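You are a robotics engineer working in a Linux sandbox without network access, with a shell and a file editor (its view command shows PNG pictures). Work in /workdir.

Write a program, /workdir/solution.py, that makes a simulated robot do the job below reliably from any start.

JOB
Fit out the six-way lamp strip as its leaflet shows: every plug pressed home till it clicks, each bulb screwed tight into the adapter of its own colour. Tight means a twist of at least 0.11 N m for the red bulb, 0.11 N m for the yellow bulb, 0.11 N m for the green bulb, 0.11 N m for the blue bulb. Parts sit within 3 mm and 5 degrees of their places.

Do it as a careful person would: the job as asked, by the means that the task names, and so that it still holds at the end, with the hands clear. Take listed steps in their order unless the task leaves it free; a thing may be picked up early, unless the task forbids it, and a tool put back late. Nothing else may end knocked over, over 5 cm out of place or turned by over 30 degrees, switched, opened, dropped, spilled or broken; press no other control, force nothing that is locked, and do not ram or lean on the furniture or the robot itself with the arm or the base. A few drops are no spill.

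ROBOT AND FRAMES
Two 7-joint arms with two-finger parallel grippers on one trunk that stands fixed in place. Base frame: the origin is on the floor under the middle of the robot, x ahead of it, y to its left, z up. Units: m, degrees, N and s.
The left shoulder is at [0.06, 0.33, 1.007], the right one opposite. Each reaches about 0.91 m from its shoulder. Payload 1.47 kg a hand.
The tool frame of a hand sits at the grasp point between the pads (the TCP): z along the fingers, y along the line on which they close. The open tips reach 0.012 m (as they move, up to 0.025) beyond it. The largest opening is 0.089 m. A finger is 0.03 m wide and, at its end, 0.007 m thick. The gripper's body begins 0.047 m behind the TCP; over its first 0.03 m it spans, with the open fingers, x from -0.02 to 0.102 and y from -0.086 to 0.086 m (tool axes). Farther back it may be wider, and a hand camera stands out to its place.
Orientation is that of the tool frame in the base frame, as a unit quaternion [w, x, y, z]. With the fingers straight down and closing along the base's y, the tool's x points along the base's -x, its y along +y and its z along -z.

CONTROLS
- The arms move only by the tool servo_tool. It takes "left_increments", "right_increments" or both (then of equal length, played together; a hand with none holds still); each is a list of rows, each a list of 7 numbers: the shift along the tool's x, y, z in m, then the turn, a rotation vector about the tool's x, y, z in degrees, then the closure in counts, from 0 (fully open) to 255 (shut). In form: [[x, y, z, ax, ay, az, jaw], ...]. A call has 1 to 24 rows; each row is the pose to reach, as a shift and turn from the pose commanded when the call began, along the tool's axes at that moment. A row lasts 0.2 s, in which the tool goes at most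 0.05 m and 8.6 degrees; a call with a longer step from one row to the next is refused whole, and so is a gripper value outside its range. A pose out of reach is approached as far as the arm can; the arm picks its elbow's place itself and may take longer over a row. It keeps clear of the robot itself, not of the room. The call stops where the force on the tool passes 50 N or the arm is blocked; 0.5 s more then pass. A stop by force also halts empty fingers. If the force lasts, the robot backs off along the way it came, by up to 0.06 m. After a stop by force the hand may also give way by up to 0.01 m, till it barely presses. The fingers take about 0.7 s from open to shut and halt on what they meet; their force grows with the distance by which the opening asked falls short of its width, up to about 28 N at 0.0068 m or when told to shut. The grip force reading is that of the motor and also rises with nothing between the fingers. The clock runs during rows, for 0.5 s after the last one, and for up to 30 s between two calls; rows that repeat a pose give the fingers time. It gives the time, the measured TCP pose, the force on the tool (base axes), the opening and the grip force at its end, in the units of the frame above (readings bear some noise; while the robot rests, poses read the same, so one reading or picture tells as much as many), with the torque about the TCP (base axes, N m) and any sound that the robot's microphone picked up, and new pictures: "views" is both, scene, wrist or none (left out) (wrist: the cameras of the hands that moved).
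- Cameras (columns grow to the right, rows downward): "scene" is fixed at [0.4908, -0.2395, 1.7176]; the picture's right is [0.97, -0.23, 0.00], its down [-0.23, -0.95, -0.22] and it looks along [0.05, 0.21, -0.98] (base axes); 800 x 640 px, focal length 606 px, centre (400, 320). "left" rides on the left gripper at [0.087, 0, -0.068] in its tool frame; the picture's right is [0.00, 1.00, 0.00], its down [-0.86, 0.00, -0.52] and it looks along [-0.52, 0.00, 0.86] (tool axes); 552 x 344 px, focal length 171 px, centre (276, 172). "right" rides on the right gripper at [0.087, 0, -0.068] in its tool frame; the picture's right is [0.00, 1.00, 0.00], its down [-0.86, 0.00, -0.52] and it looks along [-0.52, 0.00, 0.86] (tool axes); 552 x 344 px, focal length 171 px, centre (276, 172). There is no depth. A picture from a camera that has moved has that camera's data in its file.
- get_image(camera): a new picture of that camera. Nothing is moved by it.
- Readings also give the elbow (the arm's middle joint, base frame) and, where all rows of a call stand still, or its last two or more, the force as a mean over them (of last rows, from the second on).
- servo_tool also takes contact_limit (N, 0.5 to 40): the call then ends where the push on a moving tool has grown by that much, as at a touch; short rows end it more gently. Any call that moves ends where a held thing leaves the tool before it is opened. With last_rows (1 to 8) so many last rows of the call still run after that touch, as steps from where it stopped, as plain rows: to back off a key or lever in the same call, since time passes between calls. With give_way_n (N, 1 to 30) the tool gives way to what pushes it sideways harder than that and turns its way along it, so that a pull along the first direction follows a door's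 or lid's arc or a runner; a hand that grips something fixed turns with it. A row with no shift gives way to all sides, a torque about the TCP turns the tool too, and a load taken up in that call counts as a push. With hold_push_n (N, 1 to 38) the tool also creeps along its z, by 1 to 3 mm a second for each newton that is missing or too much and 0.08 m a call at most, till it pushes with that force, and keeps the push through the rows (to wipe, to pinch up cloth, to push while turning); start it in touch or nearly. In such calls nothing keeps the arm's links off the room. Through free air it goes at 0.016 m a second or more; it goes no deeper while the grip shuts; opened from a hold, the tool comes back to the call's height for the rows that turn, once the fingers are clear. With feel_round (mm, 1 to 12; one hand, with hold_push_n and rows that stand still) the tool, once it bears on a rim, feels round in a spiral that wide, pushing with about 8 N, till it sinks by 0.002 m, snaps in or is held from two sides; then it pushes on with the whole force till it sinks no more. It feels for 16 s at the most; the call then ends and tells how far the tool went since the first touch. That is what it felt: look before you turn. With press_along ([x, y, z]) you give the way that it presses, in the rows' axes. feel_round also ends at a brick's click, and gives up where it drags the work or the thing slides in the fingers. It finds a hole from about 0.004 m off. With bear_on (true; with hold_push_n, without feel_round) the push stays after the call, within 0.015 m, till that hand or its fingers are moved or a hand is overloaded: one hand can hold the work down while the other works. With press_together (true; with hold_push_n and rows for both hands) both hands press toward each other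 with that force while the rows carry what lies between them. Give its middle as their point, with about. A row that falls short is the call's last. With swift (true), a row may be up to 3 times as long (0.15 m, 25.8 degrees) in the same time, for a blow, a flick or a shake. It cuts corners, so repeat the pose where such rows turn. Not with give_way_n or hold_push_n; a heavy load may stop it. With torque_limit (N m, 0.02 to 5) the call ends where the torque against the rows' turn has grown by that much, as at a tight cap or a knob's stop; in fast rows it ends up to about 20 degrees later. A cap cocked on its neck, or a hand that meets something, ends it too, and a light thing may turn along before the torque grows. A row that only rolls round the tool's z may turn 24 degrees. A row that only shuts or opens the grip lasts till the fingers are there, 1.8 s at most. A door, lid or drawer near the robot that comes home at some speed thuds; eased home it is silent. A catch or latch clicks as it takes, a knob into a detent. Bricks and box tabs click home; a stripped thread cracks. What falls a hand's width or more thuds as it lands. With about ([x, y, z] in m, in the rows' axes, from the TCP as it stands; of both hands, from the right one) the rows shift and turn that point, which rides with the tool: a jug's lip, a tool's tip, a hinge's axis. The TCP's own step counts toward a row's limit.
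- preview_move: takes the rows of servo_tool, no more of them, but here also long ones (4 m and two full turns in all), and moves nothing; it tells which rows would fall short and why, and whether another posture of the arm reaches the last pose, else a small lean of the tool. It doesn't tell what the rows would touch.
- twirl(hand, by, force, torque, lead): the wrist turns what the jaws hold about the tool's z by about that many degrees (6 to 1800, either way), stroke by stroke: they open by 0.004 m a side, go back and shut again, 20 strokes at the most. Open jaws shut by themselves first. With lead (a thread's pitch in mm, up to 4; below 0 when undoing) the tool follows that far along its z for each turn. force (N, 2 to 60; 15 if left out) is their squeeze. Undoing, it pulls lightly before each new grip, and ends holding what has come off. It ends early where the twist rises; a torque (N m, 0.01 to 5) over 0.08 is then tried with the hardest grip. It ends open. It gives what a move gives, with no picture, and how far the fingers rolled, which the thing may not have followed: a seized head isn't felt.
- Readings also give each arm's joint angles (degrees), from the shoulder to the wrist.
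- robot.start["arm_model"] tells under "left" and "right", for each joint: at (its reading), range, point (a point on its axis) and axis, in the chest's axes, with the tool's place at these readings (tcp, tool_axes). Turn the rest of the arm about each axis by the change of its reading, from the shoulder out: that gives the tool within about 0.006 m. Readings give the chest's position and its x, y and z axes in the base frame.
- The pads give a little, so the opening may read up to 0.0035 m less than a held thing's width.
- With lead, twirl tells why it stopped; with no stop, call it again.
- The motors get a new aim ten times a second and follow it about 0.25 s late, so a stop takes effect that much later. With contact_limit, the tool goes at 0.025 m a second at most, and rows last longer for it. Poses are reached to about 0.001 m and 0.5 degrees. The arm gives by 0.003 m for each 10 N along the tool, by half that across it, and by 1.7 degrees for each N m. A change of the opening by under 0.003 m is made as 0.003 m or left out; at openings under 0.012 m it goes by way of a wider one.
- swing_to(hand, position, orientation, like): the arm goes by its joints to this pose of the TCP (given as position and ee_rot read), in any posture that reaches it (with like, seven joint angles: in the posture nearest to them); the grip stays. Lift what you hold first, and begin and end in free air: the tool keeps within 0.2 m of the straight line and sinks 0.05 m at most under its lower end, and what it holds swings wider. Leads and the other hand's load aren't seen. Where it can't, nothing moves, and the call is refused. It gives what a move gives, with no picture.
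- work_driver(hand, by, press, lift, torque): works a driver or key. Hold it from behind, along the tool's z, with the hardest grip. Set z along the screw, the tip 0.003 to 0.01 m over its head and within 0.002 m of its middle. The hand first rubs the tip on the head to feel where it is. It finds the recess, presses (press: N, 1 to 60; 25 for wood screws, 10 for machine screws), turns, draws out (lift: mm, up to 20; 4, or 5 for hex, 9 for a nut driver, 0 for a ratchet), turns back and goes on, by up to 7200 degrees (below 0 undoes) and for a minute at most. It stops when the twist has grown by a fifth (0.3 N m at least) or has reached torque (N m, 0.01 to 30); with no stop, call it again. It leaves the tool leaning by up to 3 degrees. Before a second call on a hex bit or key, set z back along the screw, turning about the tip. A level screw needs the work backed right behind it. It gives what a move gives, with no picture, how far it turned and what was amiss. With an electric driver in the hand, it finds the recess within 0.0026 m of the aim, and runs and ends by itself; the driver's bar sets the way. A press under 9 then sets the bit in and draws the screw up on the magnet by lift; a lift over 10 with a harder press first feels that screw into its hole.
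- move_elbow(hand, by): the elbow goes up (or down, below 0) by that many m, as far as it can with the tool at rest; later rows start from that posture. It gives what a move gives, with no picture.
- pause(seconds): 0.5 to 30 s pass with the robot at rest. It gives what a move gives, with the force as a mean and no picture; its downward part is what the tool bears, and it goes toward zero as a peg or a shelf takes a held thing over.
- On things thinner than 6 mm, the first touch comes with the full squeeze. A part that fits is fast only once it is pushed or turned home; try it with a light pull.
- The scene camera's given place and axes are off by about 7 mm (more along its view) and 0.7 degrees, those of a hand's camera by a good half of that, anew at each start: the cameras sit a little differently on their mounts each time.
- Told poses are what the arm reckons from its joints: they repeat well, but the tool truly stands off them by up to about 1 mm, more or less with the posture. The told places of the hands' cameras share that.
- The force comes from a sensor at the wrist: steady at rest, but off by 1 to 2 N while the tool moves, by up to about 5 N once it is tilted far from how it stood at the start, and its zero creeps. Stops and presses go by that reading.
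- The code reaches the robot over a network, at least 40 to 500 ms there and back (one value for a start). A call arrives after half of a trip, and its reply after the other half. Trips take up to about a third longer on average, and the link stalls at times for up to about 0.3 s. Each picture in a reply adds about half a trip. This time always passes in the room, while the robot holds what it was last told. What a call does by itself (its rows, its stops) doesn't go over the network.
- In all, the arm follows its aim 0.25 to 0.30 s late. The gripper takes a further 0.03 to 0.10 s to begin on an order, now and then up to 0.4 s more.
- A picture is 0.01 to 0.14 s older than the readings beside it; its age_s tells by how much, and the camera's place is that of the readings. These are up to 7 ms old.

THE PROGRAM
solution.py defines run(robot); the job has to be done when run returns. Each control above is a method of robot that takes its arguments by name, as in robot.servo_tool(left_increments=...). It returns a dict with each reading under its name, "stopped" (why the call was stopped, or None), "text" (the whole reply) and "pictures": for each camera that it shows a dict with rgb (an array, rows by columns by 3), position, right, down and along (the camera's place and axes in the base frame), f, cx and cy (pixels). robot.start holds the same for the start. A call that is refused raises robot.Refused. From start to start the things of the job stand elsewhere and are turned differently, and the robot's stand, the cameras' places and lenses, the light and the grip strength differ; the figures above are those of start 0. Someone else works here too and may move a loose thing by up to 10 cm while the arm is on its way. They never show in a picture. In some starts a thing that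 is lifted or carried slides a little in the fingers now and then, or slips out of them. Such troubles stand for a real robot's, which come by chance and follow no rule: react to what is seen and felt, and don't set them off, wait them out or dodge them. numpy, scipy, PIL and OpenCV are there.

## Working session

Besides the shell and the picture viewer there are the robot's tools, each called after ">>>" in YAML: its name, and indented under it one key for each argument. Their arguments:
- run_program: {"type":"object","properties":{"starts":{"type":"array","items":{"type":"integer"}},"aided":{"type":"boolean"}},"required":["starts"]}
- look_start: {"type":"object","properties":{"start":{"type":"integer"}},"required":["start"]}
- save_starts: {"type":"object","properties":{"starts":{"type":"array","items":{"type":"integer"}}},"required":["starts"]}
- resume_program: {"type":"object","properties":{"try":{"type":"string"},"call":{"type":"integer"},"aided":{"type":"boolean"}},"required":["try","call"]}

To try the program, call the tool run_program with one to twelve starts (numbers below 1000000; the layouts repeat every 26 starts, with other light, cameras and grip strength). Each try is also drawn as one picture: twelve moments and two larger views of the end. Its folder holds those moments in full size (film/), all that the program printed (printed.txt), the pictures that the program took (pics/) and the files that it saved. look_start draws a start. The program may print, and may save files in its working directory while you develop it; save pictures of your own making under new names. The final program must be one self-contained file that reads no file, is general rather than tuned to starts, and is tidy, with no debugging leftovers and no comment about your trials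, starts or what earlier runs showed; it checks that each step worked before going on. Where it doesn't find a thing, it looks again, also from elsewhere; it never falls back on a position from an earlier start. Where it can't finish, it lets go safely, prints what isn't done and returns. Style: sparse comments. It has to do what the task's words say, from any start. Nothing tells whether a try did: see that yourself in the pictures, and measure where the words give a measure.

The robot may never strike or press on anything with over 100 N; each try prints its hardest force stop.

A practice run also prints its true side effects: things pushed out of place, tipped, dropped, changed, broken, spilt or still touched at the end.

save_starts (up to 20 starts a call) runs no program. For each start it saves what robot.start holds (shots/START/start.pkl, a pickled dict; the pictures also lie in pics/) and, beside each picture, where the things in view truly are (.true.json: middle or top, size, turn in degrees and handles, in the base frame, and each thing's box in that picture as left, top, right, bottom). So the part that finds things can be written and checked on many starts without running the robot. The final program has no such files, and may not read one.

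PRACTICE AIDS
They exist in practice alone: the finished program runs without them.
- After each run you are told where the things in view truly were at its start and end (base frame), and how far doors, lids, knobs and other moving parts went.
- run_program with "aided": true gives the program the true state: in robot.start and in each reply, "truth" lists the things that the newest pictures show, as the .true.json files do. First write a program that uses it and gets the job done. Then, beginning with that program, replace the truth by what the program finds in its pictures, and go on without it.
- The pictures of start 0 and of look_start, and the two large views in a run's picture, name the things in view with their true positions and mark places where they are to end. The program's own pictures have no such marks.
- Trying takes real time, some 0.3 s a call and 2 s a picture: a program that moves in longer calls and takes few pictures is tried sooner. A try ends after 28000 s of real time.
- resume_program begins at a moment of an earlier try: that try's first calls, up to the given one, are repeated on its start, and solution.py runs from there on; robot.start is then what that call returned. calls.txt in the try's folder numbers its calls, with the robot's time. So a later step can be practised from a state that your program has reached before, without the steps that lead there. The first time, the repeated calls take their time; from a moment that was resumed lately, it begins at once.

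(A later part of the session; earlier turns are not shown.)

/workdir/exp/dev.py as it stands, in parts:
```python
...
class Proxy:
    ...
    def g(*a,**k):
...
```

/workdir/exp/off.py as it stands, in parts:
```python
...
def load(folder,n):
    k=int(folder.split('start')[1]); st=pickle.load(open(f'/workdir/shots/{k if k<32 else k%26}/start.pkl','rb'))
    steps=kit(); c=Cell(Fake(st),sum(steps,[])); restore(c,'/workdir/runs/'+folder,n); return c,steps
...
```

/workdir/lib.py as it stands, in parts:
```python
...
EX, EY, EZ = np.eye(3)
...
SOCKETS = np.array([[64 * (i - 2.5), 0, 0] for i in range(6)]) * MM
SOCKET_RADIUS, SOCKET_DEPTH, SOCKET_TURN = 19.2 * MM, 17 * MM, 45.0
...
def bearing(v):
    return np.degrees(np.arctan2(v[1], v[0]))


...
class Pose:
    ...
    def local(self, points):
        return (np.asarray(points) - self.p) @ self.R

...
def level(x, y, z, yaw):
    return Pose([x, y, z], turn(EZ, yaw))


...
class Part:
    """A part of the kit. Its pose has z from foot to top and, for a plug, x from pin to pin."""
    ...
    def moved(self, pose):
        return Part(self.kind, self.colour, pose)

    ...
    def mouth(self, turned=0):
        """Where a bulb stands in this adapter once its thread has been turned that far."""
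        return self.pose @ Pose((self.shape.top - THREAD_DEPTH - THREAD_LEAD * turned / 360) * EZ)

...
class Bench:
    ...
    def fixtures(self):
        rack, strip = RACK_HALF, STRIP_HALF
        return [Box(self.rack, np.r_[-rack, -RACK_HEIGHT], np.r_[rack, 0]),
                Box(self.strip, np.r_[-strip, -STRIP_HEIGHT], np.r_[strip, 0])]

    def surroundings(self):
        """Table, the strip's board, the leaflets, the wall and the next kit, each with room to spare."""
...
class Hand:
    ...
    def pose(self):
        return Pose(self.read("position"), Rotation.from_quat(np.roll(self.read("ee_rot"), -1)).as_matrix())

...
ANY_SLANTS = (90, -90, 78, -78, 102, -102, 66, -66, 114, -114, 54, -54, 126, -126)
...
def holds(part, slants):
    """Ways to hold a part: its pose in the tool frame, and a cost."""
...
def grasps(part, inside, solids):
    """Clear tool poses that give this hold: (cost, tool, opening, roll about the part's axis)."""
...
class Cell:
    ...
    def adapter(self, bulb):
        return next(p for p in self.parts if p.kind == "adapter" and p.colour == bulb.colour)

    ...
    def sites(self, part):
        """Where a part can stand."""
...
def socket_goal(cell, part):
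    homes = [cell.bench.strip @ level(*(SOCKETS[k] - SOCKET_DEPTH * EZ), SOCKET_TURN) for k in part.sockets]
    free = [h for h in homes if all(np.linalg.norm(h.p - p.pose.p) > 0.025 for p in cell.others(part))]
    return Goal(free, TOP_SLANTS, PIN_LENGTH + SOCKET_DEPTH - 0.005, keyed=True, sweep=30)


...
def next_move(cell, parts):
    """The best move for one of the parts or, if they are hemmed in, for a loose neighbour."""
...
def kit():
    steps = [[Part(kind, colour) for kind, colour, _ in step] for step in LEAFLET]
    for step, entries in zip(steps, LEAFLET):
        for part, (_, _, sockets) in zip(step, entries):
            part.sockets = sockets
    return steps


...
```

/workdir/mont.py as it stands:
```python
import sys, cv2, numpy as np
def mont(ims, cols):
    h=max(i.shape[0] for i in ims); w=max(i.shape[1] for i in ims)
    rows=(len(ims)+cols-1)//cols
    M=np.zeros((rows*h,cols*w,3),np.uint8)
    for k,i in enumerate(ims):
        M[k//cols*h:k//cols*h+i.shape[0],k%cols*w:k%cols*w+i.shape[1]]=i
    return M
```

>>> run_program:
  starts: [19,20,21,22,23,24,25,4,2,6,0,1]
  aided: true

```text
start 19: the program ran to its end; ended at 16 s after 11 calls; force stops 0; side effects: none; picture: runs/028_start19/film.png
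truly, at the start (base frame, m): dome night light middle [0.417, 0.211, 0.753], turned -160.0 degrees; dome night light middle [0.331, 0.199, 0.754], turned 127.0 degrees; red bulb adapter middle [0.298, 0.025, 0.75], turned -71.0 degrees; yellow bulb adapter middle [0.584, 0.067, 0.756], turned -163.0 degrees; green bulb adapter middle [0.625, 0.002, 0.75], turned 133.0 degrees; blue bulb adapter middle [0.6, -0.212, 0.75], turned 41.0 degrees; red bulb middle [0.685, -0.134, 0.749], turned -122.0 degrees; yellow bulb middle [0.43, -0.114, 0.749], turned -103.0 degrees; green bulb middle [0.381, 0.036, 0.772], turned -45.0 degrees; blue bulb middle [0.438, 0.092, 0.772], turned -19.0 degrees; stand post middle [0.714, -0.219, 0.8], turned -45.0 degrees; stopper rod middle [0.755, -0.178, 0.806], turned -45.0 degrees; lamp strip leaflet middle [0.711, 0.273, 0.863], turned -44.0 degrees; bean hopper middle [0.806, -0.127, 0.778], turned -45.0 degrees
truly, at the end (base frame, m): dome night light middle [0.417, 0.211, 0.753], turned -160.0 degrees; dome night light middle [0.331, 0.199, 0.754], turned 127.0 degrees; red bulb adapter middle [0.298, 0.025, 0.75], turned -71.0 degrees; yellow bulb adapter middle [0.584, 0.067, 0.756], turned -163.0 degrees; green bulb adapter middle [0.625, 0.002, 0.75], turned 133.0 degrees; blue bulb adapter middle [0.6, -0.212, 0.75], turned 41.0 degrees; red bulb middle [0.685, -0.134, 0.749], turned -122.0 degrees; yellow bulb middle [0.43, -0.114, 0.749], turned -103.0 degrees; green bulb middle [0.381, 0.036, 0.772], turned -45.0 degrees; blue bulb middle [0.438, 0.092, 0.772], turned -19.0 degrees; lamp strip leaflet middle [0.711, 0.273, 0.863], turned -44.0 degrees; bean hopper middle [0.806, -0.127, 0.778], turned -45.0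 degrees; stopper rod middle [0.755, -0.178, 0.806], turned -45.0 degrees; stand post middle [0.714, -0.219, 0.8], turned -45.0 degrees

start 20: the program ran to its end; ended at 18 s after 11 calls; force stops 0; side effects: none; picture: runs/028_start20/film.png
truly, at the start (base frame, m): dome night light middle [0.444, 0.075, 0.753], turned -107.0 degrees; dome night light middle [0.521, 0.027, 0.753], turned 166.0 degrees; red bulb adapter middle [0.474, -0.21, 0.75], turned 103.0 degrees; yellow bulb adapter middle [0.636, -0.396, 0.75], turned -155.0 degrees; green bulb adapter middle [0.545, -0.308, 0.75], turned -180.0 degrees; blue bulb adapter middle [0.775, -0.226, 0.75], turned -36.0 degrees; red bulb middle [0.702, -0.137, 0.749], turned -45.0 degrees; yellow bulb middle [0.573, -0.017, 0.749], turned 92.0 degrees; green bulb middle [0.393, -0.124, 0.749], turned -50.0 degrees; blue bulb middle [0.705, -0.299, 0.749], turned 56.0 degrees; lamp strip leaflet middle [0.786, 0.078, 0.863], turned -44.0 degrees
truly, at the end (base frame, m): dome night light middle [0.444, 0.075, 0.753], turned -107.0 degrees; dome night light middle [0.521, 0.027, 0.753], turned 166.0 degrees; red bulb adapter middle [0.474, -0.21, 0.75], turned 103.0 degrees; yellow bulb adapter middle [0.636, -0.396, 0.75], turned -155.0 degrees; green bulb adapter middle [0.545, -0.308, 0.75], turned -180.0 degrees; blue bulb adapter middle [0.775, -0.226, 0.75], turned -36.0 degrees; red bulb middle [0.702, -0.137, 0.749], turned -45.0 degrees; yellow bulb middle [0.573, -0.017, 0.749], turned 92.0 degrees; green bulb middle [0.393, -0.124, 0.749], turned -50.0 degrees; blue bulb middle [0.705, -0.299, 0.749], turned 56.0 degrees; lamp strip leaflet middle [0.786, 0.078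, 0.863], turned -44.0 degrees; stopper rod middle [0.826, -0.32, 0.806], turned -45.0 degrees; stand post middle [0.785, -0.361, 0.8], turned -45.0 degrees; bean hopper middle [0.877, -0.269, 0.778], turned -45.0 degrees

start 21: the program ran to its end; ended at 18 s after 11 calls; force stops 0; side effects: none; picture: runs/028_start21/film.png
truly, at the start (base frame, m): dome night light middle [0.528, 0.108, 0.753], turned 101.0 degrees; dome night light middle [0.366, 0.159, 0.753], turned 102.0 degrees; red bulb adapter middle [0.667, -0.066, 0.75], turned -128.0 degrees; yellow bulb adapter middle [0.424, 0.178, 0.751], turned -138.0 degrees; green bulb adapter middle [0.649, -0.224, 0.75], turned -161.0 degrees; blue bulb adapter middle [0.599, -0.182, 0.777], turned -45.0 degrees; red bulb middle [0.538, -0.121, 0.772], turned -45.0 degrees; yellow bulb middle [0.38, -0.058, 0.749], turned -45.0 degrees; green bulb middle [0.305, 0.036, 0.749], turned 150.0 degrees; blue bulb middle [0.739, -0.154, 0.749], turned 158.0 degrees; stand post middle [0.75, -0.255, 0.8], turned -45.0 degrees; stopper rod middle [0.791, -0.214, 0.806], turned -45.0 degrees
truly, at the end (base frame, m): dome night light middle [0.528, 0.108, 0.753], turned 101.0 degrees; dome night light middle [0.366, 0.159, 0.753], turned 102.0 degrees; red bulb adapter middle [0.667, -0.066, 0.75], turned -128.0 degrees; yellow bulb adapter middle [0.424, 0.178, 0.751], turned -138.0 degrees; green bulb adapter middle [0.649, -0.224, 0.75], turned -161.0 degrees; blue bulb adapter middle [0.599, -0.182, 0.777], turned -45.0 degrees; red bulb middle [0.538, -0.121, 0.772], turned -45.0 degrees; yellow bulb middle [0.38, -0.058, 0.749], turned -45.0 degrees; green bulb middle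 [0.305, 0.036, 0.749], turned 150.0 degrees; blue bulb middle [0.739, -0.154, 0.749], turned 158.0 degrees; lamp strip leaflet middle [0.757, 0.207, 0.863], turned -50.0 degrees; stopper rod middle [0.791, -0.214, 0.806], turned -45.0 degrees; stand post middle [0.75, -0.255, 0.8], turned -45.0 degrees; bean hopper middle [0.841, -0.163, 0.778], turned -45.0 degrees

start 22: the program ran to its end; ended at 18 s after 11 calls; force stops 0; side effects: none; picture: runs/028_start22/film.png
truly, at the start (base frame, m): dome night light middle [0.495, 0.02, 0.773], turned -90.0 degrees; dome night light middle [0.41, 0.18, 0.754], turned 160.0 degrees; red bulb adapter middle [0.644, 0.029, 0.75], turned -140.0 degrees; yellow bulb adapter middle [0.632, -0.18, 0.75], turned 143.0 degrees; green bulb adapter middle [0.628, -0.105, 0.75], turned 173.0 degrees; blue bulb adapter middle [0.456, -0.277, 0.75], turned -63.0 degrees; red bulb middle [0.495, -0.066, 0.772], turned -90.0 degrees; yellow bulb middle [0.52, 0.251, 0.749], turned 22.0 degrees; green bulb middle [0.631, -0.029, 0.749], turned -160.0 degrees; blue bulb middle [0.55, -0.234, 0.749], turned 64.0 degrees; stand post middle [0.55, -0.31, 0.8], turned -90.0 degrees; stopper rod middle [0.608, -0.31, 0.806], turned -90.0 degrees; spacer sleeve middle [0.485, -0.395, 0.745], turned -90.0 degrees; bean hopper middle [0.68, -0.31, 0.778], turned -90.0 degrees; clamp knob middle [0.48, -0.485, 0.741], turned -90.0 degrees
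truly, at the end (base frame, m): dome night light middle [0.495, 0.02, 0.773], turned -90.0 degrees; dome night light middle [0.41, 0.18, 0.754], turned 160.0 degrees; red bulb adapter middle [0.644, 0.029, 0.75], turned -140.0 degrees; yellow bulb adapter middle [0.632, -0.18, 0.75], turned 143.0 degrees; green bulb adapter middle [0.628, -0.105, 0.75], turned 173.0 degrees; blue bulb adapter middle [0.456, -0.277, 0.75], turned -63.0 degrees; red bulb middle [0.495, -0.066, 0.772], turned -90.0 degrees; yellow bulb middle [0.52, 0.251, 0.749], turned 22.0 degrees; green bulb middle [0.631, -0.029, 0.749], turned -160.0 degrees; blue bulb middle [0.55, -0.234, 0.749], turned 64.0 degrees; lamp strip leaflet middle [0.878, -0.022, 0.863], turned -92.0 degrees; stopper rod middle [0.608, -0.31, 0.806], turned -90.0 degrees; stand post middle [0.55, -0.31, 0.8], turned -90.0 degrees; bean hopper middle [0.68, -0.31, 0.778], turned -90.0 degrees; spacer sleeve middle [0.485, -0.395, 0.745], turned -90.0 degrees

start 23: the program ran to its end; ended at 20 s after 10 calls; force stops 0; side effects: none; picture: runs/028_start23/film.png
truly, at the start (base frame, m): dome night light middle [0.238, -0.315, 0.753], turned 176.0 degrees; dome night light middle [0.424, -0.072, 0.753], turned 169.0 degrees; red bulb adapter middle [0.285, -0.04, 0.75], turned 5.0 degrees; yellow bulb adapter middle [0.444, -0.27, 0.75], turned 55.0 degrees; green bulb adapter middle [0.432, -0.38, 0.751], turned 175.0 degrees; blue bulb adapter middle [0.228, -0.438, 0.75], turned 18.0 degrees; red bulb middle [0.207, -0.23, 0.747], turned 139.0 degrees; yellow bulb middle [0.457, -0.187, 0.752], turned 54.0 degrees; green bulb middle [0.236, -0.156, 0.749], turned 131.0 degrees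; blue bulb middle [0.311, -0.536, 0.749], turned 136.0 degrees; stopper rod middle [0.408, -0.61, 0.806], turned -90.0 degrees; stand post middle [0.35, -0.61, 0.8], turned -90.0 degrees; bean hopper middle [0.48, -0.61, 0.778], turned -90.0 degrees; lamp strip leaflet middle [0.676, -0.354, 0.863], turned -90.0 degrees; spacer sleeve middle [0.285, -0.695, 0.745], turned -90.0 degrees
truly, at the end (base frame, m): dome night light middle [0.238, -0.315, 0.753], turned 176.0 degrees; dome night light middle [0.424, -0.072, 0.753], turned 169.0 degrees; red bulb adapter middle [0.285, -0.04, 0.75], turned 5.0 degrees; yellow bulb adapter middle [0.444, -0.27, 0.75], turned 55.0 degrees; green bulb adapter middle [0.432, -0.38, 0.751], turned 175.0 degrees; blue bulb adapter middle [0.228, -0.438, 0.75], turned 18.0 degrees; red bulb middle [0.207, -0.23, 0.747], turned 139.0 degrees; yellow bulb middle [0.457, -0.187, 0.752], turned 54.0 degrees; green bulb middle [0.236, -0.156, 0.749], turned 131.0 degrees; blue bulb middle [0.311, -0.536, 0.749], turned 136.0 degrees; lamp strip leaflet middle [0.676, -0.354, 0.863], turned -90.0 degrees

start 24: the program ran to its end; ended at 18 s after 10 calls; force stops 0; side effects: none; picture: runs/028_start24/film.png
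truly, at the start (base frame, m): dome night light middle [0.612, 0.013, 0.754], turned -110.0 degrees; dome night light middle [0.335, -0.011, 0.753], turned 68.0 degrees; red bulb adapter middle [0.263, 0.07, 0.75], turned -78.0 degrees; yellow bulb adapter middle [0.451, -0.12, 0.75], turned -58.0 degrees; green bulb adapter middle [0.651, -0.049, 0.75], turned -148.0 degrees; blue bulb adapter middle [0.648, -0.246, 0.75], turned -136.0 degrees; red bulb middle [0.679, -0.128, 0.749], turned -142.0 degrees; yellow bulb middle [0.455, 0.182, 0.752], turned 74.0 degrees; green bulb middle [0.381, 0.036, 0.772], turned -45.0 degrees; blue bulb middle [0.54, 0.07, 0.749], turned -103.0 degrees; lamp strip leaflet middle [0.735, 0.22, 0.863], turned -42.0 degrees; stand post middle [0.714, -0.219, 0.8], turned -45.0 degrees; stopper rod middle [0.755, -0.178, 0.806], turned -45.0 degrees; bean hopper middle [0.806, -0.127, 0.778], turned -45.0 degrees; spacer sleeve middle [0.728, -0.325, 0.745], turned -45.0 degrees
truly, at the end (base frame, m): dome night light middle [0.612, 0.013, 0.754], turned -110.0 degrees; dome night light middle [0.335, -0.011, 0.753], turned 68.0 degrees; red bulb adapter middle [0.263, 0.07, 0.75], turned -78.0 degrees; yellow bulb adapter middle [0.451, -0.12, 0.75], turned -58.0 degrees; green bulb adapter middle [0.651, -0.049, 0.75], turned -148.0 degrees; blue bulb adapter middle [0.648, -0.246, 0.75], turned -136.0 degrees; red bulb middle [0.679, -0.128, 0.749], turned -142.0 degrees; yellow bulb middle [0.455, 0.182, 0.752], turned 74.0 degrees; green bulb middle [0.381, 0.036, 0.772], turned -45.0 degrees; blue bulb middle [0.54, 0.07, 0.749], turned -103.0 degrees; lamp strip leaflet middle [0.735, 0.22, 0.863], turned -42.0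 degrees; stopper rod middle [0.755, -0.178, 0.806], turned -45.0 degrees; bean hopper middle [0.806, -0.127, 0.778], turned -45.0 degrees; stand post middle [0.714, -0.219, 0.8], turned -45.0 degrees; spacer sleeve middle [0.728, -0.325, 0.745], turned -45.0 degrees

start 25: the program ran to its end; ended at 18 s after 11 calls; force stops 0; side effects: none; picture: runs/028_start25/film.png
truly, at the start (base frame, m): dome night light middle [0.477, 0.011, 0.773], turned -45.0 degrees; dome night light middle [0.319, 0.047, 0.754], turned -144.0 degrees; red bulb adapter middle [0.64, 0.047, 0.75], turned -124.0 degrees; yellow bulb adapter middle [0.585, -0.174, 0.75], turned -53.0 degrees; green bulb adapter middle [0.613, 0.018, 0.777], turned -156.0 degrees; blue bulb adapter middle [0.71, -0.034, 0.75], turned -69.0 degrees; red bulb middle [0.574, 0.126, 0.749], turned -87.0 degrees; yellow bulb middle [0.46, 0.208, 0.749], turned -137.0 degrees; green bulb middle [0.456, -0.062, 0.749], turned -84.0 degrees; blue bulb middle [0.684, -0.16, 0.749], turned -116.0 degrees; lamp strip leaflet middle [0.74, 0.261, 0.863], turned -45.0 degrees; stand post middle [0.75, -0.184, 0.8], turned -45.0 degrees; stopper rod middle [0.791, -0.143, 0.806], turned -45.0 degrees; spacer sleeve middle [0.764, -0.29, 0.745], turned -45.0 degrees; bean hopper middle [0.841, -0.092, 0.778], turned -45.0 degrees
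truly, at the end (base frame, m): dome night light middle [0.477, 0.011, 0.773], turned -45.0 degrees; dome night light middle [0.319, 0.047, 0.754], turned -144.0 degrees; red bulb adapter middle [0.64, 0.047, 0.75], turned -124.0 degrees; yellow bulb adapter middle [0.585, -0.174, 0.75], turned -53.0 degrees; green bulb adapter middle [0.613, 0.018, 0.777], turned -156.0 degrees; blue bulb adapter middle [0.71, -0.034, 0.75], turned -69.0 degrees; red bulb middle [0.574, 0.126, 0.749], turned -87.0 degrees; yellow bulb middle [0.46, 0.208, 0.749], turned -137.0 degrees; green bulb middle [0.456, -0.062, 0.749], turned -84.0 degrees; blue bulb middle [0.684, -0.16, 0.749], turned -116.0 degrees; lamp strip leaflet middle [0.74, 0.261, 0.863], turned -45.0 degrees; stopper rod middle [0.791, -0.143, 0.806], turned -45.0 degrees; bean hopper middle [0.841, -0.092, 0.778], turned -45.0 degrees; stand post middle [0.75, -0.184, 0.8], turned -45.0 degrees; spacer sleeve middle [0.764, -0.29, 0.745], turned -45.0 degrees

start 4: the program ran to its end; ended at 19 s after 11 calls; force stops 0; side effects: none; picture: runs/028_start4/film.png
truly, at the start (base frame, m): dome night light middle [0.522, -0.168, 0.754], turned -106.0 degrees; dome night light middle [0.36, 0.225, 0.753], turned -151.0 degrees; red bulb adapter middle [0.356, 0.132, 0.777], turned -45.0 degrees; yellow bulb adapter middle [0.319, 0.065, 0.75], turned -103.0 degrees; green bulb adapter middle [0.715, -0.04, 0.75], turned -139.0 degrees; blue bulb adapter middle [0.657, -0.17, 0.75], turned 48.0 degrees; red bulb middle [0.519, 0.187, 0.752], turned 39.0 degrees; yellow bulb middle [0.558, 0.115, 0.749], turned 147.0 degrees; green bulb middle [0.405, -0.019, 0.749], turned 176.0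 degrees; blue bulb middle [0.655, 0.013, 0.749], turned -130.0 degrees; stand post middle [0.75, -0.184, 0.8], turned -45.0 degrees; stopper rod middle [0.791, -0.143, 0.806], turned -45.0 degrees
truly, at the end (base frame, m): dome night light middle [0.522, -0.168, 0.754], turned -106.0 degrees; dome night light middle [0.36, 0.225, 0.753], turned -151.0 degrees; red bulb adapter middle [0.356, 0.132, 0.777], turned -45.0 degrees; yellow bulb adapter middle [0.319, 0.065, 0.75], turned -103.0 degrees; green bulb adapter middle [0.715, -0.04, 0.75], turned -139.0 degrees; blue bulb adapter middle [0.657, -0.17, 0.75], turned 48.0 degrees; red bulb middle [0.519, 0.187, 0.752], turned 39.0 degrees; yellow bulb middle [0.558, 0.115, 0.749], turned 147.0 degrees; green bulb middle [0.405, -0.019, 0.749], turned 176.0 degrees; blue bulb middle [0.655, 0.013, 0.749], turned -130.0 degrees; lamp strip leaflet middle [0.812, 0.237, 0.863], turned -43.0 degrees; bean hopper middle [0.841, -0.092, 0.778], turned -45.0 degrees; stopper rod middle [0.791, -0.143, 0.806], turned -45.0 degrees; stand post middle [0.75, -0.184, 0.8], turned -45.0 degrees; spacer sleeve middle [0.764, -0.29, 0.745], turned -45.0 degrees

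start 2: the program ran to its end; ended at 19 s after 11 calls; force stops 0; side effects: none; picture: runs/028_start2/film.png
truly, at the start (base frame, m): dome night light middle [0.417, -0.094, 0.754], turned -166.0 degrees; dome night light middle [0.423, 0.197, 0.752], turned -43.0 degrees; red bulb adapter middle [0.238, 0.08, 0.75], turned -89.0 degrees; yellow bulb adapter middle [0.694, -0.158, 0.75], turned -95.0 degrees; green bulb adapter middle [0.636, -0.013, 0.752], turned 135.0 degrees; blue bulb adapter middle [0.471, -0.147, 0.75], turned 99.0 degrees; red bulb middle [0.6, -0.222, 0.749], turned -139.0 degrees; yellow bulb middle [0.498, 0.11, 0.749], turned -49.0 degrees; green bulb middle [0.381, 0.036, 0.772], turned -45.0 degrees; blue bulb middle [0.594, 0.033, 0.749], turned 58.0 degrees; lamp strip leaflet middle [0.73, 0.224, 0.863], turned -42.0 degrees; stand post middle [0.714, -0.219, 0.8], turned -45.0 degrees; stopper rod middle [0.755, -0.178, 0.806], turned -45.0 degrees
truly, at the end (base frame, m): dome night light middle [0.417, -0.094, 0.754], turned -166.0 degrees; dome night light middle [0.423, 0.197, 0.752], turned -43.0 degrees; red bulb adapter middle [0.238, 0.08, 0.75], turned -89.0 degrees; yellow bulb adapter middle [0.694, -0.158, 0.75], turned -95.0 degrees; green bulb adapter middle [0.636, -0.013, 0.752], turned 135.0 degrees; blue bulb adapter middle [0.471, -0.147, 0.75], turned 99.0 degrees; red bulb middle [0.6, -0.222, 0.749], turned -139.0 degrees; yellow bulb middle [0.498, 0.11, 0.749], turned -49.0 degrees; green bulb middle [0.381, 0.036, 0.772], turned -45.0 degrees; blue bulb middle [0.594, 0.033, 0.749], turned 58.0 degrees; lamp strip leaflet middle [0.73, 0.224, 0.863], turned -42.0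 degrees; bean hopper middle [0.806, -0.127, 0.778], turned -45.0 degrees; stopper rod middle [0.755, -0.178, 0.806], turned -45.0 degrees; stand post middle [0.714, -0.219, 0.8], turned -45.0 degrees; spacer sleeve middle [0.728, -0.325, 0.745], turned -45.0 degrees

start 6: the program ran to its end; ended at 19 s after 11 calls; force stops 0; side effects: none; picture: runs/028_start6/film.png
truly, at the start (base frame, m): dome night light middle [0.462, -0.197, 0.754], turned -144.0 degrees; dome night light middle [0.374, 0.164, 0.754], turned -139.0 degrees; red bulb adapter middle [0.346, -0.094, 0.75], turned 166.0 degrees; yellow bulb adapter middle [0.714, -0.17, 0.75], turned -62.0 degrees; green bulb adapter middle [0.663, -0.235, 0.75], turned 83.0 degrees; blue bulb adapter middle [0.564, -0.217, 0.777], turned -45.0 degrees; red bulb middle [0.531, -0.285, 0.749], turned -124.0 degrees; yellow bulb middle [0.464, 0.08, 0.749], turned -122.0 degrees; green bulb middle [0.259, 0.037, 0.749], turned 103.0 degrees; blue bulb middle [0.61, -0.052, 0.749], turned -51.0 degrees; stand post middle [0.714, -0.29, 0.8], turned -45.0 degrees; stopper rod middle [0.755, -0.249, 0.806], turned -45.0 degrees; spacer sleeve middle [0.728, -0.396, 0.745], turned -45.0 degrees; lamp strip leaflet middle [0.718, 0.153, 0.863], turned -44.0 degrees
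truly, at the end (base frame, m): dome night light middle [0.462, -0.197, 0.754], turned -144.0 degrees; dome night light middle [0.374, 0.164, 0.754], turned -139.0 degrees; red bulb adapter middle [0.346, -0.094, 0.75], turned 166.0 degrees; yellow bulb adapter middle [0.714, -0.17, 0.75], turned -62.0 degrees; green bulb adapter middle [0.663, -0.235, 0.75], turned 83.0 degrees; blue bulb adapter middle [0.564, -0.217, 0.777], turned -45.0 degrees; red bulb middle [0.531, -0.285, 0.749], turned -124.0 degrees; yellow bulb middle [0.464, 0.08, 0.749], turned -122.0 degrees; green bulb middle [0.259, 0.037, 0.749], turned 103.0 degrees; blue bulb middle [0.61, -0.052, 0.749], turned -51.0 degrees; lamp strip leaflet middle [0.718, 0.153, 0.863], turned -44.0 degrees; stopper rod middle [0.755, -0.249, 0.806], turned -45.0 degrees; stand post middle [0.714, -0.29, 0.8], turned -45.0 degrees; bean hopper middle [0.806, -0.198, 0.778], turned -45.0 degrees

start 0: the program ran to its end; ended at 21 s after 11 calls; force stops 0; side effects: none; picture: runs/028_start0/film.png
truly, at the start (base frame, m): dome night light middle [0.647, -0.169, 0.753], turned 40.0 degrees; dome night light middle [0.364, 0.224, 0.753], turned -158.0 degrees; red bulb adapter middle [0.521, 0.11, 0.75], turned 142.0 degrees; yellow bulb adapter middle [0.499, 0.032, 0.777], turned -45.0 degrees; green bulb adapter middle [0.682, -0.123, 0.75], turned -34.0 degrees; blue bulb adapter middle [0.555, -0.209, 0.75], turned -49.0 degrees; red bulb middle [0.484, -0.158, 0.749], turned -105.0 degrees; yellow bulb middle [0.478, 0.146, 0.753], turned -142.0 degrees; green bulb middle [0.355, -0.014, 0.749], turned -14.0 degrees; blue bulb middle [0.597, 0.022, 0.749], turned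 145.0 degrees; lamp strip leaflet middle [0.71, 0.263, 0.863], turned -45.0 degrees; stand post middle [0.714, -0.219, 0.8], turned -45.0 degrees; stopper rod middle [0.755, -0.178, 0.806], turned -45.0 degrees
truly, at the end (base frame, m): dome night light middle [0.647, -0.169, 0.753], turned 40.0 degrees; dome night light middle [0.364, 0.224, 0.753], turned -158.0 degrees; red bulb adapter middle [0.521, 0.11, 0.75], turned 142.0 degrees; yellow bulb adapter middle [0.499, 0.032, 0.777], turned -45.0 degrees; green bulb adapter middle [0.682, -0.123, 0.75], turned -34.0 degrees; blue bulb adapter middle [0.555, -0.209, 0.75], turned -49.0 degrees; red bulb middle [0.484, -0.158, 0.749], turned -105.0 degrees; yellow bulb middle [0.478, 0.146, 0.753], turned -142.0 degrees; green bulb middle [0.355, -0.014, 0.749], turned -14.0 degrees; blue bulb middle [0.597, 0.022, 0.749], turned 145.0 degrees; lamp strip leaflet middle [0.71, 0.263, 0.863], turned -45.0 degrees; stopper rod middle [0.755, -0.178, 0.806], turned -45.0 degrees; bean hopper middle [0.806, -0.127, 0.778], turned -45.0 degrees; stand post middle [0.714, -0.219, 0.8], turned -45.0 degrees; spacer sleeve middle [0.728, -0.325, 0.745], turned -45.0 degrees

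start 1: the program ran to its end; ended at 15 s after 10 calls; force stops 0; side effects: none; picture: runs/028_start1/film.png
truly, at the start (base frame, m): dome night light middle [0.485, -0.191, 0.753], turned -155.0 degrees; dome night light middle [0.28, -0.469, 0.753], turned -46.0 degrees; red bulb adapter middle [0.345, -0.158, 0.777], turned -90.0 degrees; yellow bulb adapter middle [0.277, -0.171, 0.75], turned 85.0 degrees; green bulb adapter middle [0.482, -0.455, 0.751], turned -173.0 degrees; blue bulb adapter middle [0.328, -0.569, 0.75], turned -167.0 degrees; red bulb middle [0.292, -0.387, 0.749], turned 129.0 degrees; yellow bulb middle [0.491, -0.339, 0.749], turned 51.0 degrees; green bulb middle [0.261, -0.309, 0.749], turned -152.0 degrees; blue bulb middle [0.425, -0.576, 0.749], turned -52.0 degrees; spacer sleeve middle [0.335, -0.745, 0.745], turned -90.0 degrees; stand post middle [0.4, -0.66, 0.8], turned -90.0 degrees; clamp knob middle [0.33, -0.835, 0.741], turned -90.0 degrees; stopper rod middle [0.458, -0.66, 0.806], turned -90.0 degrees; swing arm middle [0.41, -0.838, 0.741], turned -96.0 degrees; hopper cover middle [0.35, -0.955, 0.742], turned -90.0 degrees
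truly, at the end (base frame, m): dome night light middle [0.485, -0.191, 0.753], turned -155.0 degrees; dome night light middle [0.28, -0.469, 0.753], turned -46.0 degrees; red bulb adapter middle [0.345, -0.158, 0.777], turned -90.0 degrees; yellow bulb adapter middle [0.277, -0.171, 0.75], turned 85.0 degrees; green bulb adapter middle [0.482, -0.455, 0.751], turned -173.0 degrees; blue bulb adapter middle [0.328, -0.569, 0.75], turned -167.0 degrees; red bulb middle [0.292, -0.387, 0.749], turned 129.0 degrees; yellow bulb middle [0.491, -0.339, 0.749], turned 51.0 degrees; green bulb middle [0.261, -0.309, 0.749], turned -152.0 degrees; blue bulb middle [0.425, -0.576, 0.749], turned -52.0 degrees; lamp strip leaflet middle [0.722, -0.309, 0.863], turned -89.0 degrees
```

```bash
cd /workdir
cat >> exp/off.py <<'E'
import glob,re
SETUP={k:(f'028_start{k}' if os.path.exists(f'/workdir/runs/028_start{k}') else f'027_start{k}' if 7<=k<=18 else f'024_start{k}') for k in range(26)}
def first(folder): return min(int(re.findall(r'cp(\d+)',f)[0]) for f in glob.glob(f'/workdir/runs/{folder}/cp*.pkl'))
def setup(k): return load(SETUP[k],first(SETUP[k]))
def truth(k):
    d=json.load(open(f'/workdir/shots/{k}/pics/000_scene.true.json')); return d if isinstance(d,list) else d.get('things',d)
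E
for d in runs/028*; do echo "== $d $(grep gauge $d/log.txt | cut -d' ' -f3- | cut -c1-130)"; grep MISSING $d/log.txt; python3 - $d/log.txt <<'E'
import re,sys,numpy as np
for l in open(sys.argv[1]):
    m=re.search(r'found (.*?) \[.*tilt (\d+) ERR \[(.*?)\] tilt (\d+)',l)
    if m:
        e=np.array(m.group(3).split(),float)
        if np.abs(e).max()>4 or abs(int(m.group(2))-int(m.group(4)))>15: print('   ',l.strip())
E
done
cat > exp/t21.py <<'E'
# offline: play the whole sequence
from off import *
for k in map(int,sys.argv[1:]):
    c,steps=setup(k); out=[]; t=time.time()
    for h in c.hands: h.parked=False
    for step in steps:
        for _ in range(12):
            pend=[p for p in step if p not in c.fitted and p.pose]
            if not pend: break
            try: pl,a=next_move(c,pend)
            except Setback as e:
                out.append(f'!!NOWAY {[p.name for p in pend]}')
                for p in pend:
                    p.pose=socket_goal(c,p).sites[0] if p.shape.pins else (c.adapter(p).mouth(720) if c.adapter(p).pose else None); c.fitted.append(p)
                break
            p=pl.part; nm=''.join(w[0] for w in p.name.split())
            if a is None: c.fitted.append(p); p.pose=c.adapter(p).mouth(720); tag=f'S{pl.goal.sweep}'
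            else:
                p.pose=min(pl.goal.sites,key=lambda s:np.linalg.norm(s.p-p.pose.p)); tag={plug_in:'P',stand_up:'U',lay_down:'L'}[a]+('*' if p not in pend else '')
                if a is plug_in: c.fitted.append(p)
            out.append(f'{nm}:{tag}{pl.hand.name[0]}{pl.cost:.0f}'+('!' if pl.cost>6 else ''))
    print(k,' '.join(out),f'{time.time()-t:.0f}s',flush=True)
E
export PYTHONPATH=$PYTHONPATH:exp OMP_NUM_THREADS=1 OPENBLAS_NUM_THREADS=1; (timeout 560 python3 exp/t21.py 0 1 2 3 4 5 6 7 8 9 10 11 12 > tmp/f1.txt 2>&1 &  timeout 560 python3 exp/t21.py 13 14 15 16 17 18 19 20 21 22 23 24 25 > tmp/f2.txt 2>&1; wait); cat tmp/f1.txt tmp/f2.txt
```

```text
== runs/028_start0 gauge left [470.    3.  753.6] -44.99 [ -0.2 180.   25. ] [ 2.1 -0.8 -1.   2.8  2.4  7.5] [320, 249, 241] 0.8s
== runs/028_start1 gauge right [ 385.5 -329.4  753.6] -90.01 [  0.1 180.1  25. ] [ 0.9 -1.1  0.4  3.9 -6.3  1.2] [315, 257, 175] 0.7s
== runs/028_start19 gauge left [469.7   3.2 753.9] -45.08 [ -0.2 180.   24.9] [-2.8 -1.3 -4.5 -3.8  6.   7.3] [276, 227, 242] 0.8s
    11 16   found blue bulb [434.1 102.9 777.5] tilt 47 ERR [-3.9 10.9  5.5] tilt 0 yaw -19.0 pins 19/0
== runs/028_start2 gauge left [469.7   3.8 754. ] -45.07 [ -0.  179.9  25.1] [ 4.7  4.  -8.   6.   0.   0.9] [306, 257, 259] 0.8s
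== runs/028_start20 gauge right [ 539.8 -137.3  754. ] -45.0 [ -0.1 180.   25. ] [-5.5  1.5 -0.2  0.9 -2.7 -0.9] [323, 161, 259] 0.8s
== runs/028_start21 gauge right [505.9 -32.8 753.2] -45.1 [ -0.1 180.1  25.1] [-1.7  1.   2.5  4.3 -3.8  3.4] [303, 147, 278] 0.8s
== runs/028_start22 gauge left [533.   19.5 753.3] -90.02 [ -0.  180.1  25. ] [-1.   0.7 -6.8 -2.7 -0.3 11.4] [287, 214, 195] 0.8s
    11 18   found red bulb [486.  -72.  774.8] tilt 34 ERR [-9.  -6.   2.8] tilt 0 yaw -90.0 pins 129/1
== runs/028_start23 gauge right [ 335.8 -280.3  754.2] -89.94 [ -0.  180.1  25.1] [-0.1 -0.7 -5.4  3.9 -2.4  4.4] [325, 239, 187] 0.7s
== runs/028_start24 gauge left [470.5   4.1 753.7] -44.98 [ -0.1 180.   25. ] [ 2.2 -1.2  2.4 -2.4  2.6  3. ] [293, 271, 285] 0.8s
== runs/028_start25 gauge left [503.9  38.7 753.6] -45.26 [  0.  180.   25.1] [ 0.5  2.3  1.8  2.9  3.1 -1.9] [309, 246, 255] 0.7s
11 18   found green adapter MISSING
== runs/028_start4 gauge left [505.4  38.9 754.1] -45.02 [  0. 180.  25.] [ 2.8  1.9  0.3 -0.6  2.3 -2.3] [313, 259, 271] 0.8s
== runs/028_start6 gauge right [469.7 -67.2 753.7] -44.98 [ -0.  180.1  25. ] [ 2.  -2.5  3.5  2.4  3.7 -0.7] [305, 172, 267] 0.7s
0 nl:Ul3 nl:Pl1 nl:Lr4 nl:Ur1 nl:Pl1 ya:Pl0 ra:Ul2 ra:Pl0 ga:Ur5 ga:Pl0 ba:Ul6! ba:Pl1 rb:Ul2 rb:S75l1 yb:Ul1 yb:S75l1 gb:Ul3 gb:S45l1 !!NOWAY ['blue bulb'] 41s
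1 nl:Lr3 nl:Ur1 nl:Pr1 nl:Lr4 nl:Ur1 nl:Pr1 ra:Pr1 ya:Ul1 ya:Pr1 ga:Ur6! ga:Pr0 ba:Lr4 ba:Ur1 ba:Pr1 rb:Ur7! rb:S75r1 !!NOWAY ['yellow bulb'] gb:Ur2 gb:S45r1 bb:Ur5 bb:Ur0 bb:S75r1 24s
2 nl:Ul1 nl:Pl1 nl:Ll2 nl:Ur1 nl:Pl1 ba:Ur1 ba:Pl1 ra:Ur2 ra:Pl0 ya:Ur3 ya:Pl0 ga:Lr3 ga:Ur1 ga:Pl0 rb:Ur2 rb:S75l1 !!NOWAY ['yellow bulb'] gb:Ul1 gb:S45l1 !!NOWAY ['blue bulb'] 41s
3 nl:Ul1 nl:Pl1 nl:Ur3 nl:Pr1 ya:Pr1 ra:Ul3 ra:Pr0 ga:Ur3 ga:Pr1 ba:Ul6! ba:Pr2 rb:Ur4 rb:S75l1 yb:Ul4 yb:S75l1 gb:Ur1 gb:S45l1 bb:Ur2 bb:S45r2 33s
4 nl:Ur2 nl:Pl1 nl:Ul4 nl:Pl1 ra:Pl1 ba:Ur1 ba:Pl1 ya:Ll3 ya:Ur1 ya:Pl0 !!NOWAY ['green adapter'] rb:Ur1 rb:S75l1 !!NOWAY ['yellow bulb'] gb:Ul2 gb:S45l1 !!NOWAY ['blue bulb'] 33s
5 nl:Ur1 nl:Pl1 nl:Ur3 nl:Pr1 ra:Ur1 ra:Pl1 ba:Ur2 ba:Pr1 ya:Lr1 ya:Ur1 ya:Pr1 ga:Ul1 ga:Pl1 rb:Ul4 rb:S75l1 yb:Ur3 yb:S75l1 gb:Ur2 gb:S45l1 bb:Ur1 bb:S45r2 39s
6 nl:Ur1 nl:Pl1 nl:Ul4 nl:Pl1 ba:Pl1 ya:Ur3 ya:Pr1 ra:Ul5 ra:Pl1 ga:Lr3 ga:Ur1 ga:Pl1 rb:Ul3 rb:S75l1 !!NOWAY ['yellow bulb'] gb:Ur3 gb:S45l1 bb:Ul5 bb:S45r1 34s
7 nl:Ur6 nl:Pl1 nl:Ll4 nl:Ur1 nl:Pl1 ya:Pl1 ra:Ul1 ra:Pl1 ba:Ur3 ba:Pl1 !!NOWAY ['green adapter'] rb:Ur1 rb:S75l1 yb:Ul2 yb:S75l1 gb:Ur4 gb:S45l1 bb:Ur1 bb:S45r2 30s
8 nl:Ul1 nl:Pl1 nl:Ur3 nl:Pl1 ba:Ur2 ba:Pl1 ra:Ul3 ra:Pl0 ga:Ur8! ga:Pl0 !!NOWAY ['yellow adapter'] rb:Ul2 rb:S75l1 yb:Ul0 yb:S75l1 gb:Ul2 gb:S45l1 bb:Ul3 bb:S45l2 30s
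9 nl:Ul2 nl:Pl1 nl:Ul2 nl:Pl1 ra:Ur2 ra:Pl1 ya:Ul2 ya:Pl0 ba:Ll4 ba:Ul1 ba:Pr1 !!NOWAY ['green adapter'] rb:Ul3 rb:S75l1 yb:Ul3 yb:S75l1 gb:Ur1 gb:S45l1 bb:Ur1 bb:S75r1 23s
10 nl:Ul2 nl:Pr1 nl:Ll5 nl:Ur1 nl:Pl1 ba:Ur1 ba:Pr1 ya:Ur2 ya:Pr1 ga:Ul4 ga:Pl1 !!NOWAY ['red adapter'] rb:Lr0 rb:Ul1 rb:S75l1 yb:Ul2 yb:S75l1 gb:Ul4 gb:S45l1 bb:Ur2 bb:S45r1 37s
11 nl:Ul2 nl:Pl1 nl:Ur2 nl:Pl1 ra:Pl1 ba:Ur1 ba:Pl1 ya:Ur3 ya:Pl1 ga:Ul5 ga:Pl1 !!NOWAY ['red bulb'] yb:Ul4 yb:S75l1 gb:Ul3 gb:S45l1 bb:Ur1 bb:S45r2 26s
12 nl:Ul1 nl:Pl1 nl:Ur2 nl:Pl1 ga:Ur1 ga:Pl1 ba:Ur2 ba:Pl1 ya:Ul6 ya:Pl1 ra:Ur6! ra:Pl1 rb:Ur2 rb:S75l1 yb:Ul0 yb:S75l1 gb:Ur1 gb:S45l1 !!NOWAY ['blue bulb'] 35s
13 nl:Ur2 nl:Pl1 nl:Lr2 nl:Ur1 nl:Pl1 ya:Ur1 ya:Pl0 ga:Ur4 ga:Pl0 ra:Lr3 ra:Ul1 ra:Pl0 ba:Ul6 ba:Pl1 rb:Ur3 rb:S75l1 !!NOWAY ['yellow bulb'] gb:Ur1 gb:S45l1 bb:Ul3 bb:S45l2 48s
14 nl:Ul1 nl:Pl1 nl:Ul1 nl:Pl1 ba:Pl1 ra:Ul5 ra:Pl1 ga:Lr6 ga:Ur1 ga:Pl1 !!NOWAY ['yellow adapter'] rb:Ur1 rb:S75l1 yb:Ul4 yb:S75l1 !!NOWAY ['green bulb'] bb:Ur2 bb:S45r2 34s
15 nl:Ll2 nl:Ur1 nl:Pl1 nl:Ul6! nl:Pr1 ba:Ul3 ba:Pr1 ya:Ul5 ya:Pl1 ra:Ll3 ra:Ur1 ra:Pl1 !!NOWAY ['green adapter'] rb:Ul1 rb:S75l1 yb:Ur3 yb:S75l1 gb:Ur3 gb:S45r1 bb:Ur2 bb:S75r1 26s
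16 nl:Ul1 nl:Pr1 ga:Ur2 ga:Pr1 ra:Ur3 ra:Pr1 ba:Ur3 ba:Pr1 !!NOWAY ['yellow adapter'] rb:Ur2 rb:S75r1 yb:Ur3 yb:S75r1 bb:U*r1 !!NOWAY ['green bulb'] bb:Ur1 bb:S75r1 17s
17 nl:Lr1 nl:Ur1 nl:Pl1 nl:Ul4 nl:Pl1 ga:Ur1 ga:Pl1 ra:Ul3 ra:Pl1 !!NOWAY ['yellow adapter', 'blue adapter'] rb:Ur1 rb:S75l1 yb:Ur2 yb:S75l1 gb:Ul4 gb:S45l1 bb:Ur1 bb:S45r2 36s
Traceback (most recent call last):
  File "/workdir/exp/t21.py", line 10, in <module>
    try: pl,a=next_move(c,pend)
              ~~~~~~~~~^^^^^^^^
  File "<string>", line 1685, in next_move
  File "<string>", line 1675, in moves
  File "<string>", line 1392, in mouth_goal
  File "<string>", line 241, in mouth
TypeError: unsupported operand type(s) for @: 'NoneType' and 'Pose'
```

```bash
cd /workdir && cat tmp/f2.txt | tail -3 | cut -c1-100; cat > exp/t22.py <<'E'
# offline: for each lying part: best grasp cost with empty strip / full strip (no other loose parts)
from off import *
for k in map(int,sys.argv[1:]):
    c,steps=setup(k); B=c.bench
    full=[]
    for p in sum(kit(),[])[:6]:
        s=p.sockets[0] if not (full and full[-1].kind=='night light'==p.kind) else 4
        full.append(p.moved(B.strip@level(*(SOCKETS[s]-SOCKET_DEPTH*EZ),45)))
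    bulbs=[Part('bulb',a.colour,a.mouth(720)) for a in full[2:]]
    for i,p in enumerate(c.parts):
        if not p.pose or p.upright: continue
        fixed=B.fixtures()+B.surroundings(); res=[]
        before=[] if i<2 else full[:2] if i<6 else full+bulbs[:i-6]
        for extra in ([],before):
            b=min([cost+g[0][0] for ins,cost in holds(p,ANY_SLANTS) if (g:=grasps(p,ins,fixed+extra))] or [99]); res.append(b)
        if res[1]>3.5:
            l=B.rack.local(p.centre)*1e3; z=B.rack.R.T@p.pose.z
            print(k,p.name,f'x{l[0]:.0f} y{l[1]:.0f} z{l[2]+25:.0f} dir{bearing(z):.0f} empty {res[0]:.1f} then {res[1]:.1f}',flush=True)
E
export PYTHONPATH=$PYTHONPATH:exp OMP_NUM_THREADS=1 OPENBLAS_NUM_THREADS=1; (timeout 560 python3 exp/t22.py 0 1 2 3 4 5 6 7 8 9 10 11 12 > tmp/f1.txt 2>&1 &  timeout 560 python3 exp/t22.py 13 14 15 16 17 18 19 20 21 22 23 24 25 > tmp/f2.txt 2>&1; wait); cat tmp/f1.txt tmp/f2.txt
```

```text
  File "<string>", line 1392, in mouth_goal
  File "<string>", line 241, in mouth
TypeError: unsupported operand type(s) for @: 'NoneType' and 'Pose'
0 blue bulb x89 y93 z23 dir-35 empty 4.9 then 99.0
1 green adapter x145 y100 z20 dir7 empty 4.5 then 4.5
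1 yellow bulb x25 y108 z23 dir6 empty 2.6 then 99.0
2 yellow bulb x-71 y95 z24 dir177 empty 4.6 then 99.0
2 blue bulb x54 y101 z23 dir-150 empty 99.0 then 99.0
4 green adapter x185 y94 z20 dir176 empty 99.0 then 99.0
4 yellow bulb x-1 y94 z24 dir12 empty 99.0 then 99.0
4 blue bulb x109 y90 z23 dir169 empty 99.0 then 99.0
5 red bulb x-138 y116 z20 dir-178 empty 3.5 then 3.5
6 yellow bulb x-124 y96 z23 dir-165 empty 99.0 then 99.0
6 blue bulb x73 y111 z24 dir173 empty 2.3 then 3.7
7 green adapter x72 y92 z20 dir1 empty 99.0 then 99.0
8 yellow adapter x168 y93 z21 dir-178 empty 99.0 then 99.0
8 green adapter x234 y2 z21 dir-116 empty 5.7 then 5.7
9 green adapter x131 y95 z21 dir168 empty 99.0 then 99.0
10 night light x-47 y96 z25 dir173 empty 5.0 then 5.0
10 red adapter x-161 y92 z21 dir6 empty 99.0 then 99.0
11 red bulb x112 y92 z24 dir-166 empty 5.0 then 99.0
12 red adapter x-101 y106 z21 dir163 empty 2.1 then 5.0
12 blue bulb x0 y101 z23 dir-151 empty 99.0 then 99.0
13 yellow bulb x-19 y92 z24 dir7 empty 5.1 then 99.0
14 yellow adapter x200 y95 z21 dir10 empty 99.0 then 99.0
14 green adapter x236 y13 z21 dir-114 empty 4.8 then 4.8
14 green bulb x-174 y96 z22 dir169 empty 99.0 then 99.0
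15 night light x183 y116 z24 dir176 empty 4.3 then 4.3
15 green adapter x86 y94 z20 dir-18 empty 99.0 then 99.0
16 yellow adapter x-59 y90 z21 dir-180 empty 99.0 then 99.0
16 green bulb x137 y92 z21 dir177 empty 99.0 then 99.0
17 blue adapter x225 y13 z22 dir-92 empty 99.0 then 99.0
18 yellow adapter x167 y95 z21 dir-27 empty 99.0 then 99.0
18 yellow bulb x-36 y100 z24 dir-33 empty 4.8 then 99.0
18 green bulb x44 y98 z23 dir160 empty 99.0 then 99.0
20 blue adapter x209 y100 z22 dir-171 empty 3.8 then 3.8
20 blue bulb x233 y-13 z23 dir-78 empty 5.2 then 5.2
21 red adapter x158 y92 z21 dir7 empty 99.0 then 99.0
22 red adapter x-23 y97 z21 dir-140 empty 4.3 then 4.3
22 yellow adapter x216 y86 z20 dir-36 empty 4.1 then 4.1
22 green adapter x145 y90 z21 dir-7 empty 99.0 then 99.0
22 green bulb x34 y92 z23 dir-167 empty 99.0 then 99.0
23 yellow adapter x6 y97 z22 dir-35 empty 4.3 then 4.3
23 green adapter x81 y98 z23 dir174 empty 4.9 then 99.0
24 night light x82 y102 z25 dir-155 empty 99.0 then 99.0
24 green adapter x147 y95 z20 dir166 empty 99.0 then 99.0
24 blue adapter x322 y-51 z20 dir-2 empty 3.6 then 3.6
24 blue bulb x-13 y92 z24 dir-167 empty 4.9 then 99.0
25 red adapter x71 y97 z21 dir-169 empty 99.0 then 99.0
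25 yellow adapter x187 y-91 z20 dir172 empty 3.8 then 3.8
25 red bulb x-28 y109 z23 dir-177 empty 2.6 then 99.0
25 yellow bulb x-167 y90 z23 dir168 empty 99.0 then 99.0
```

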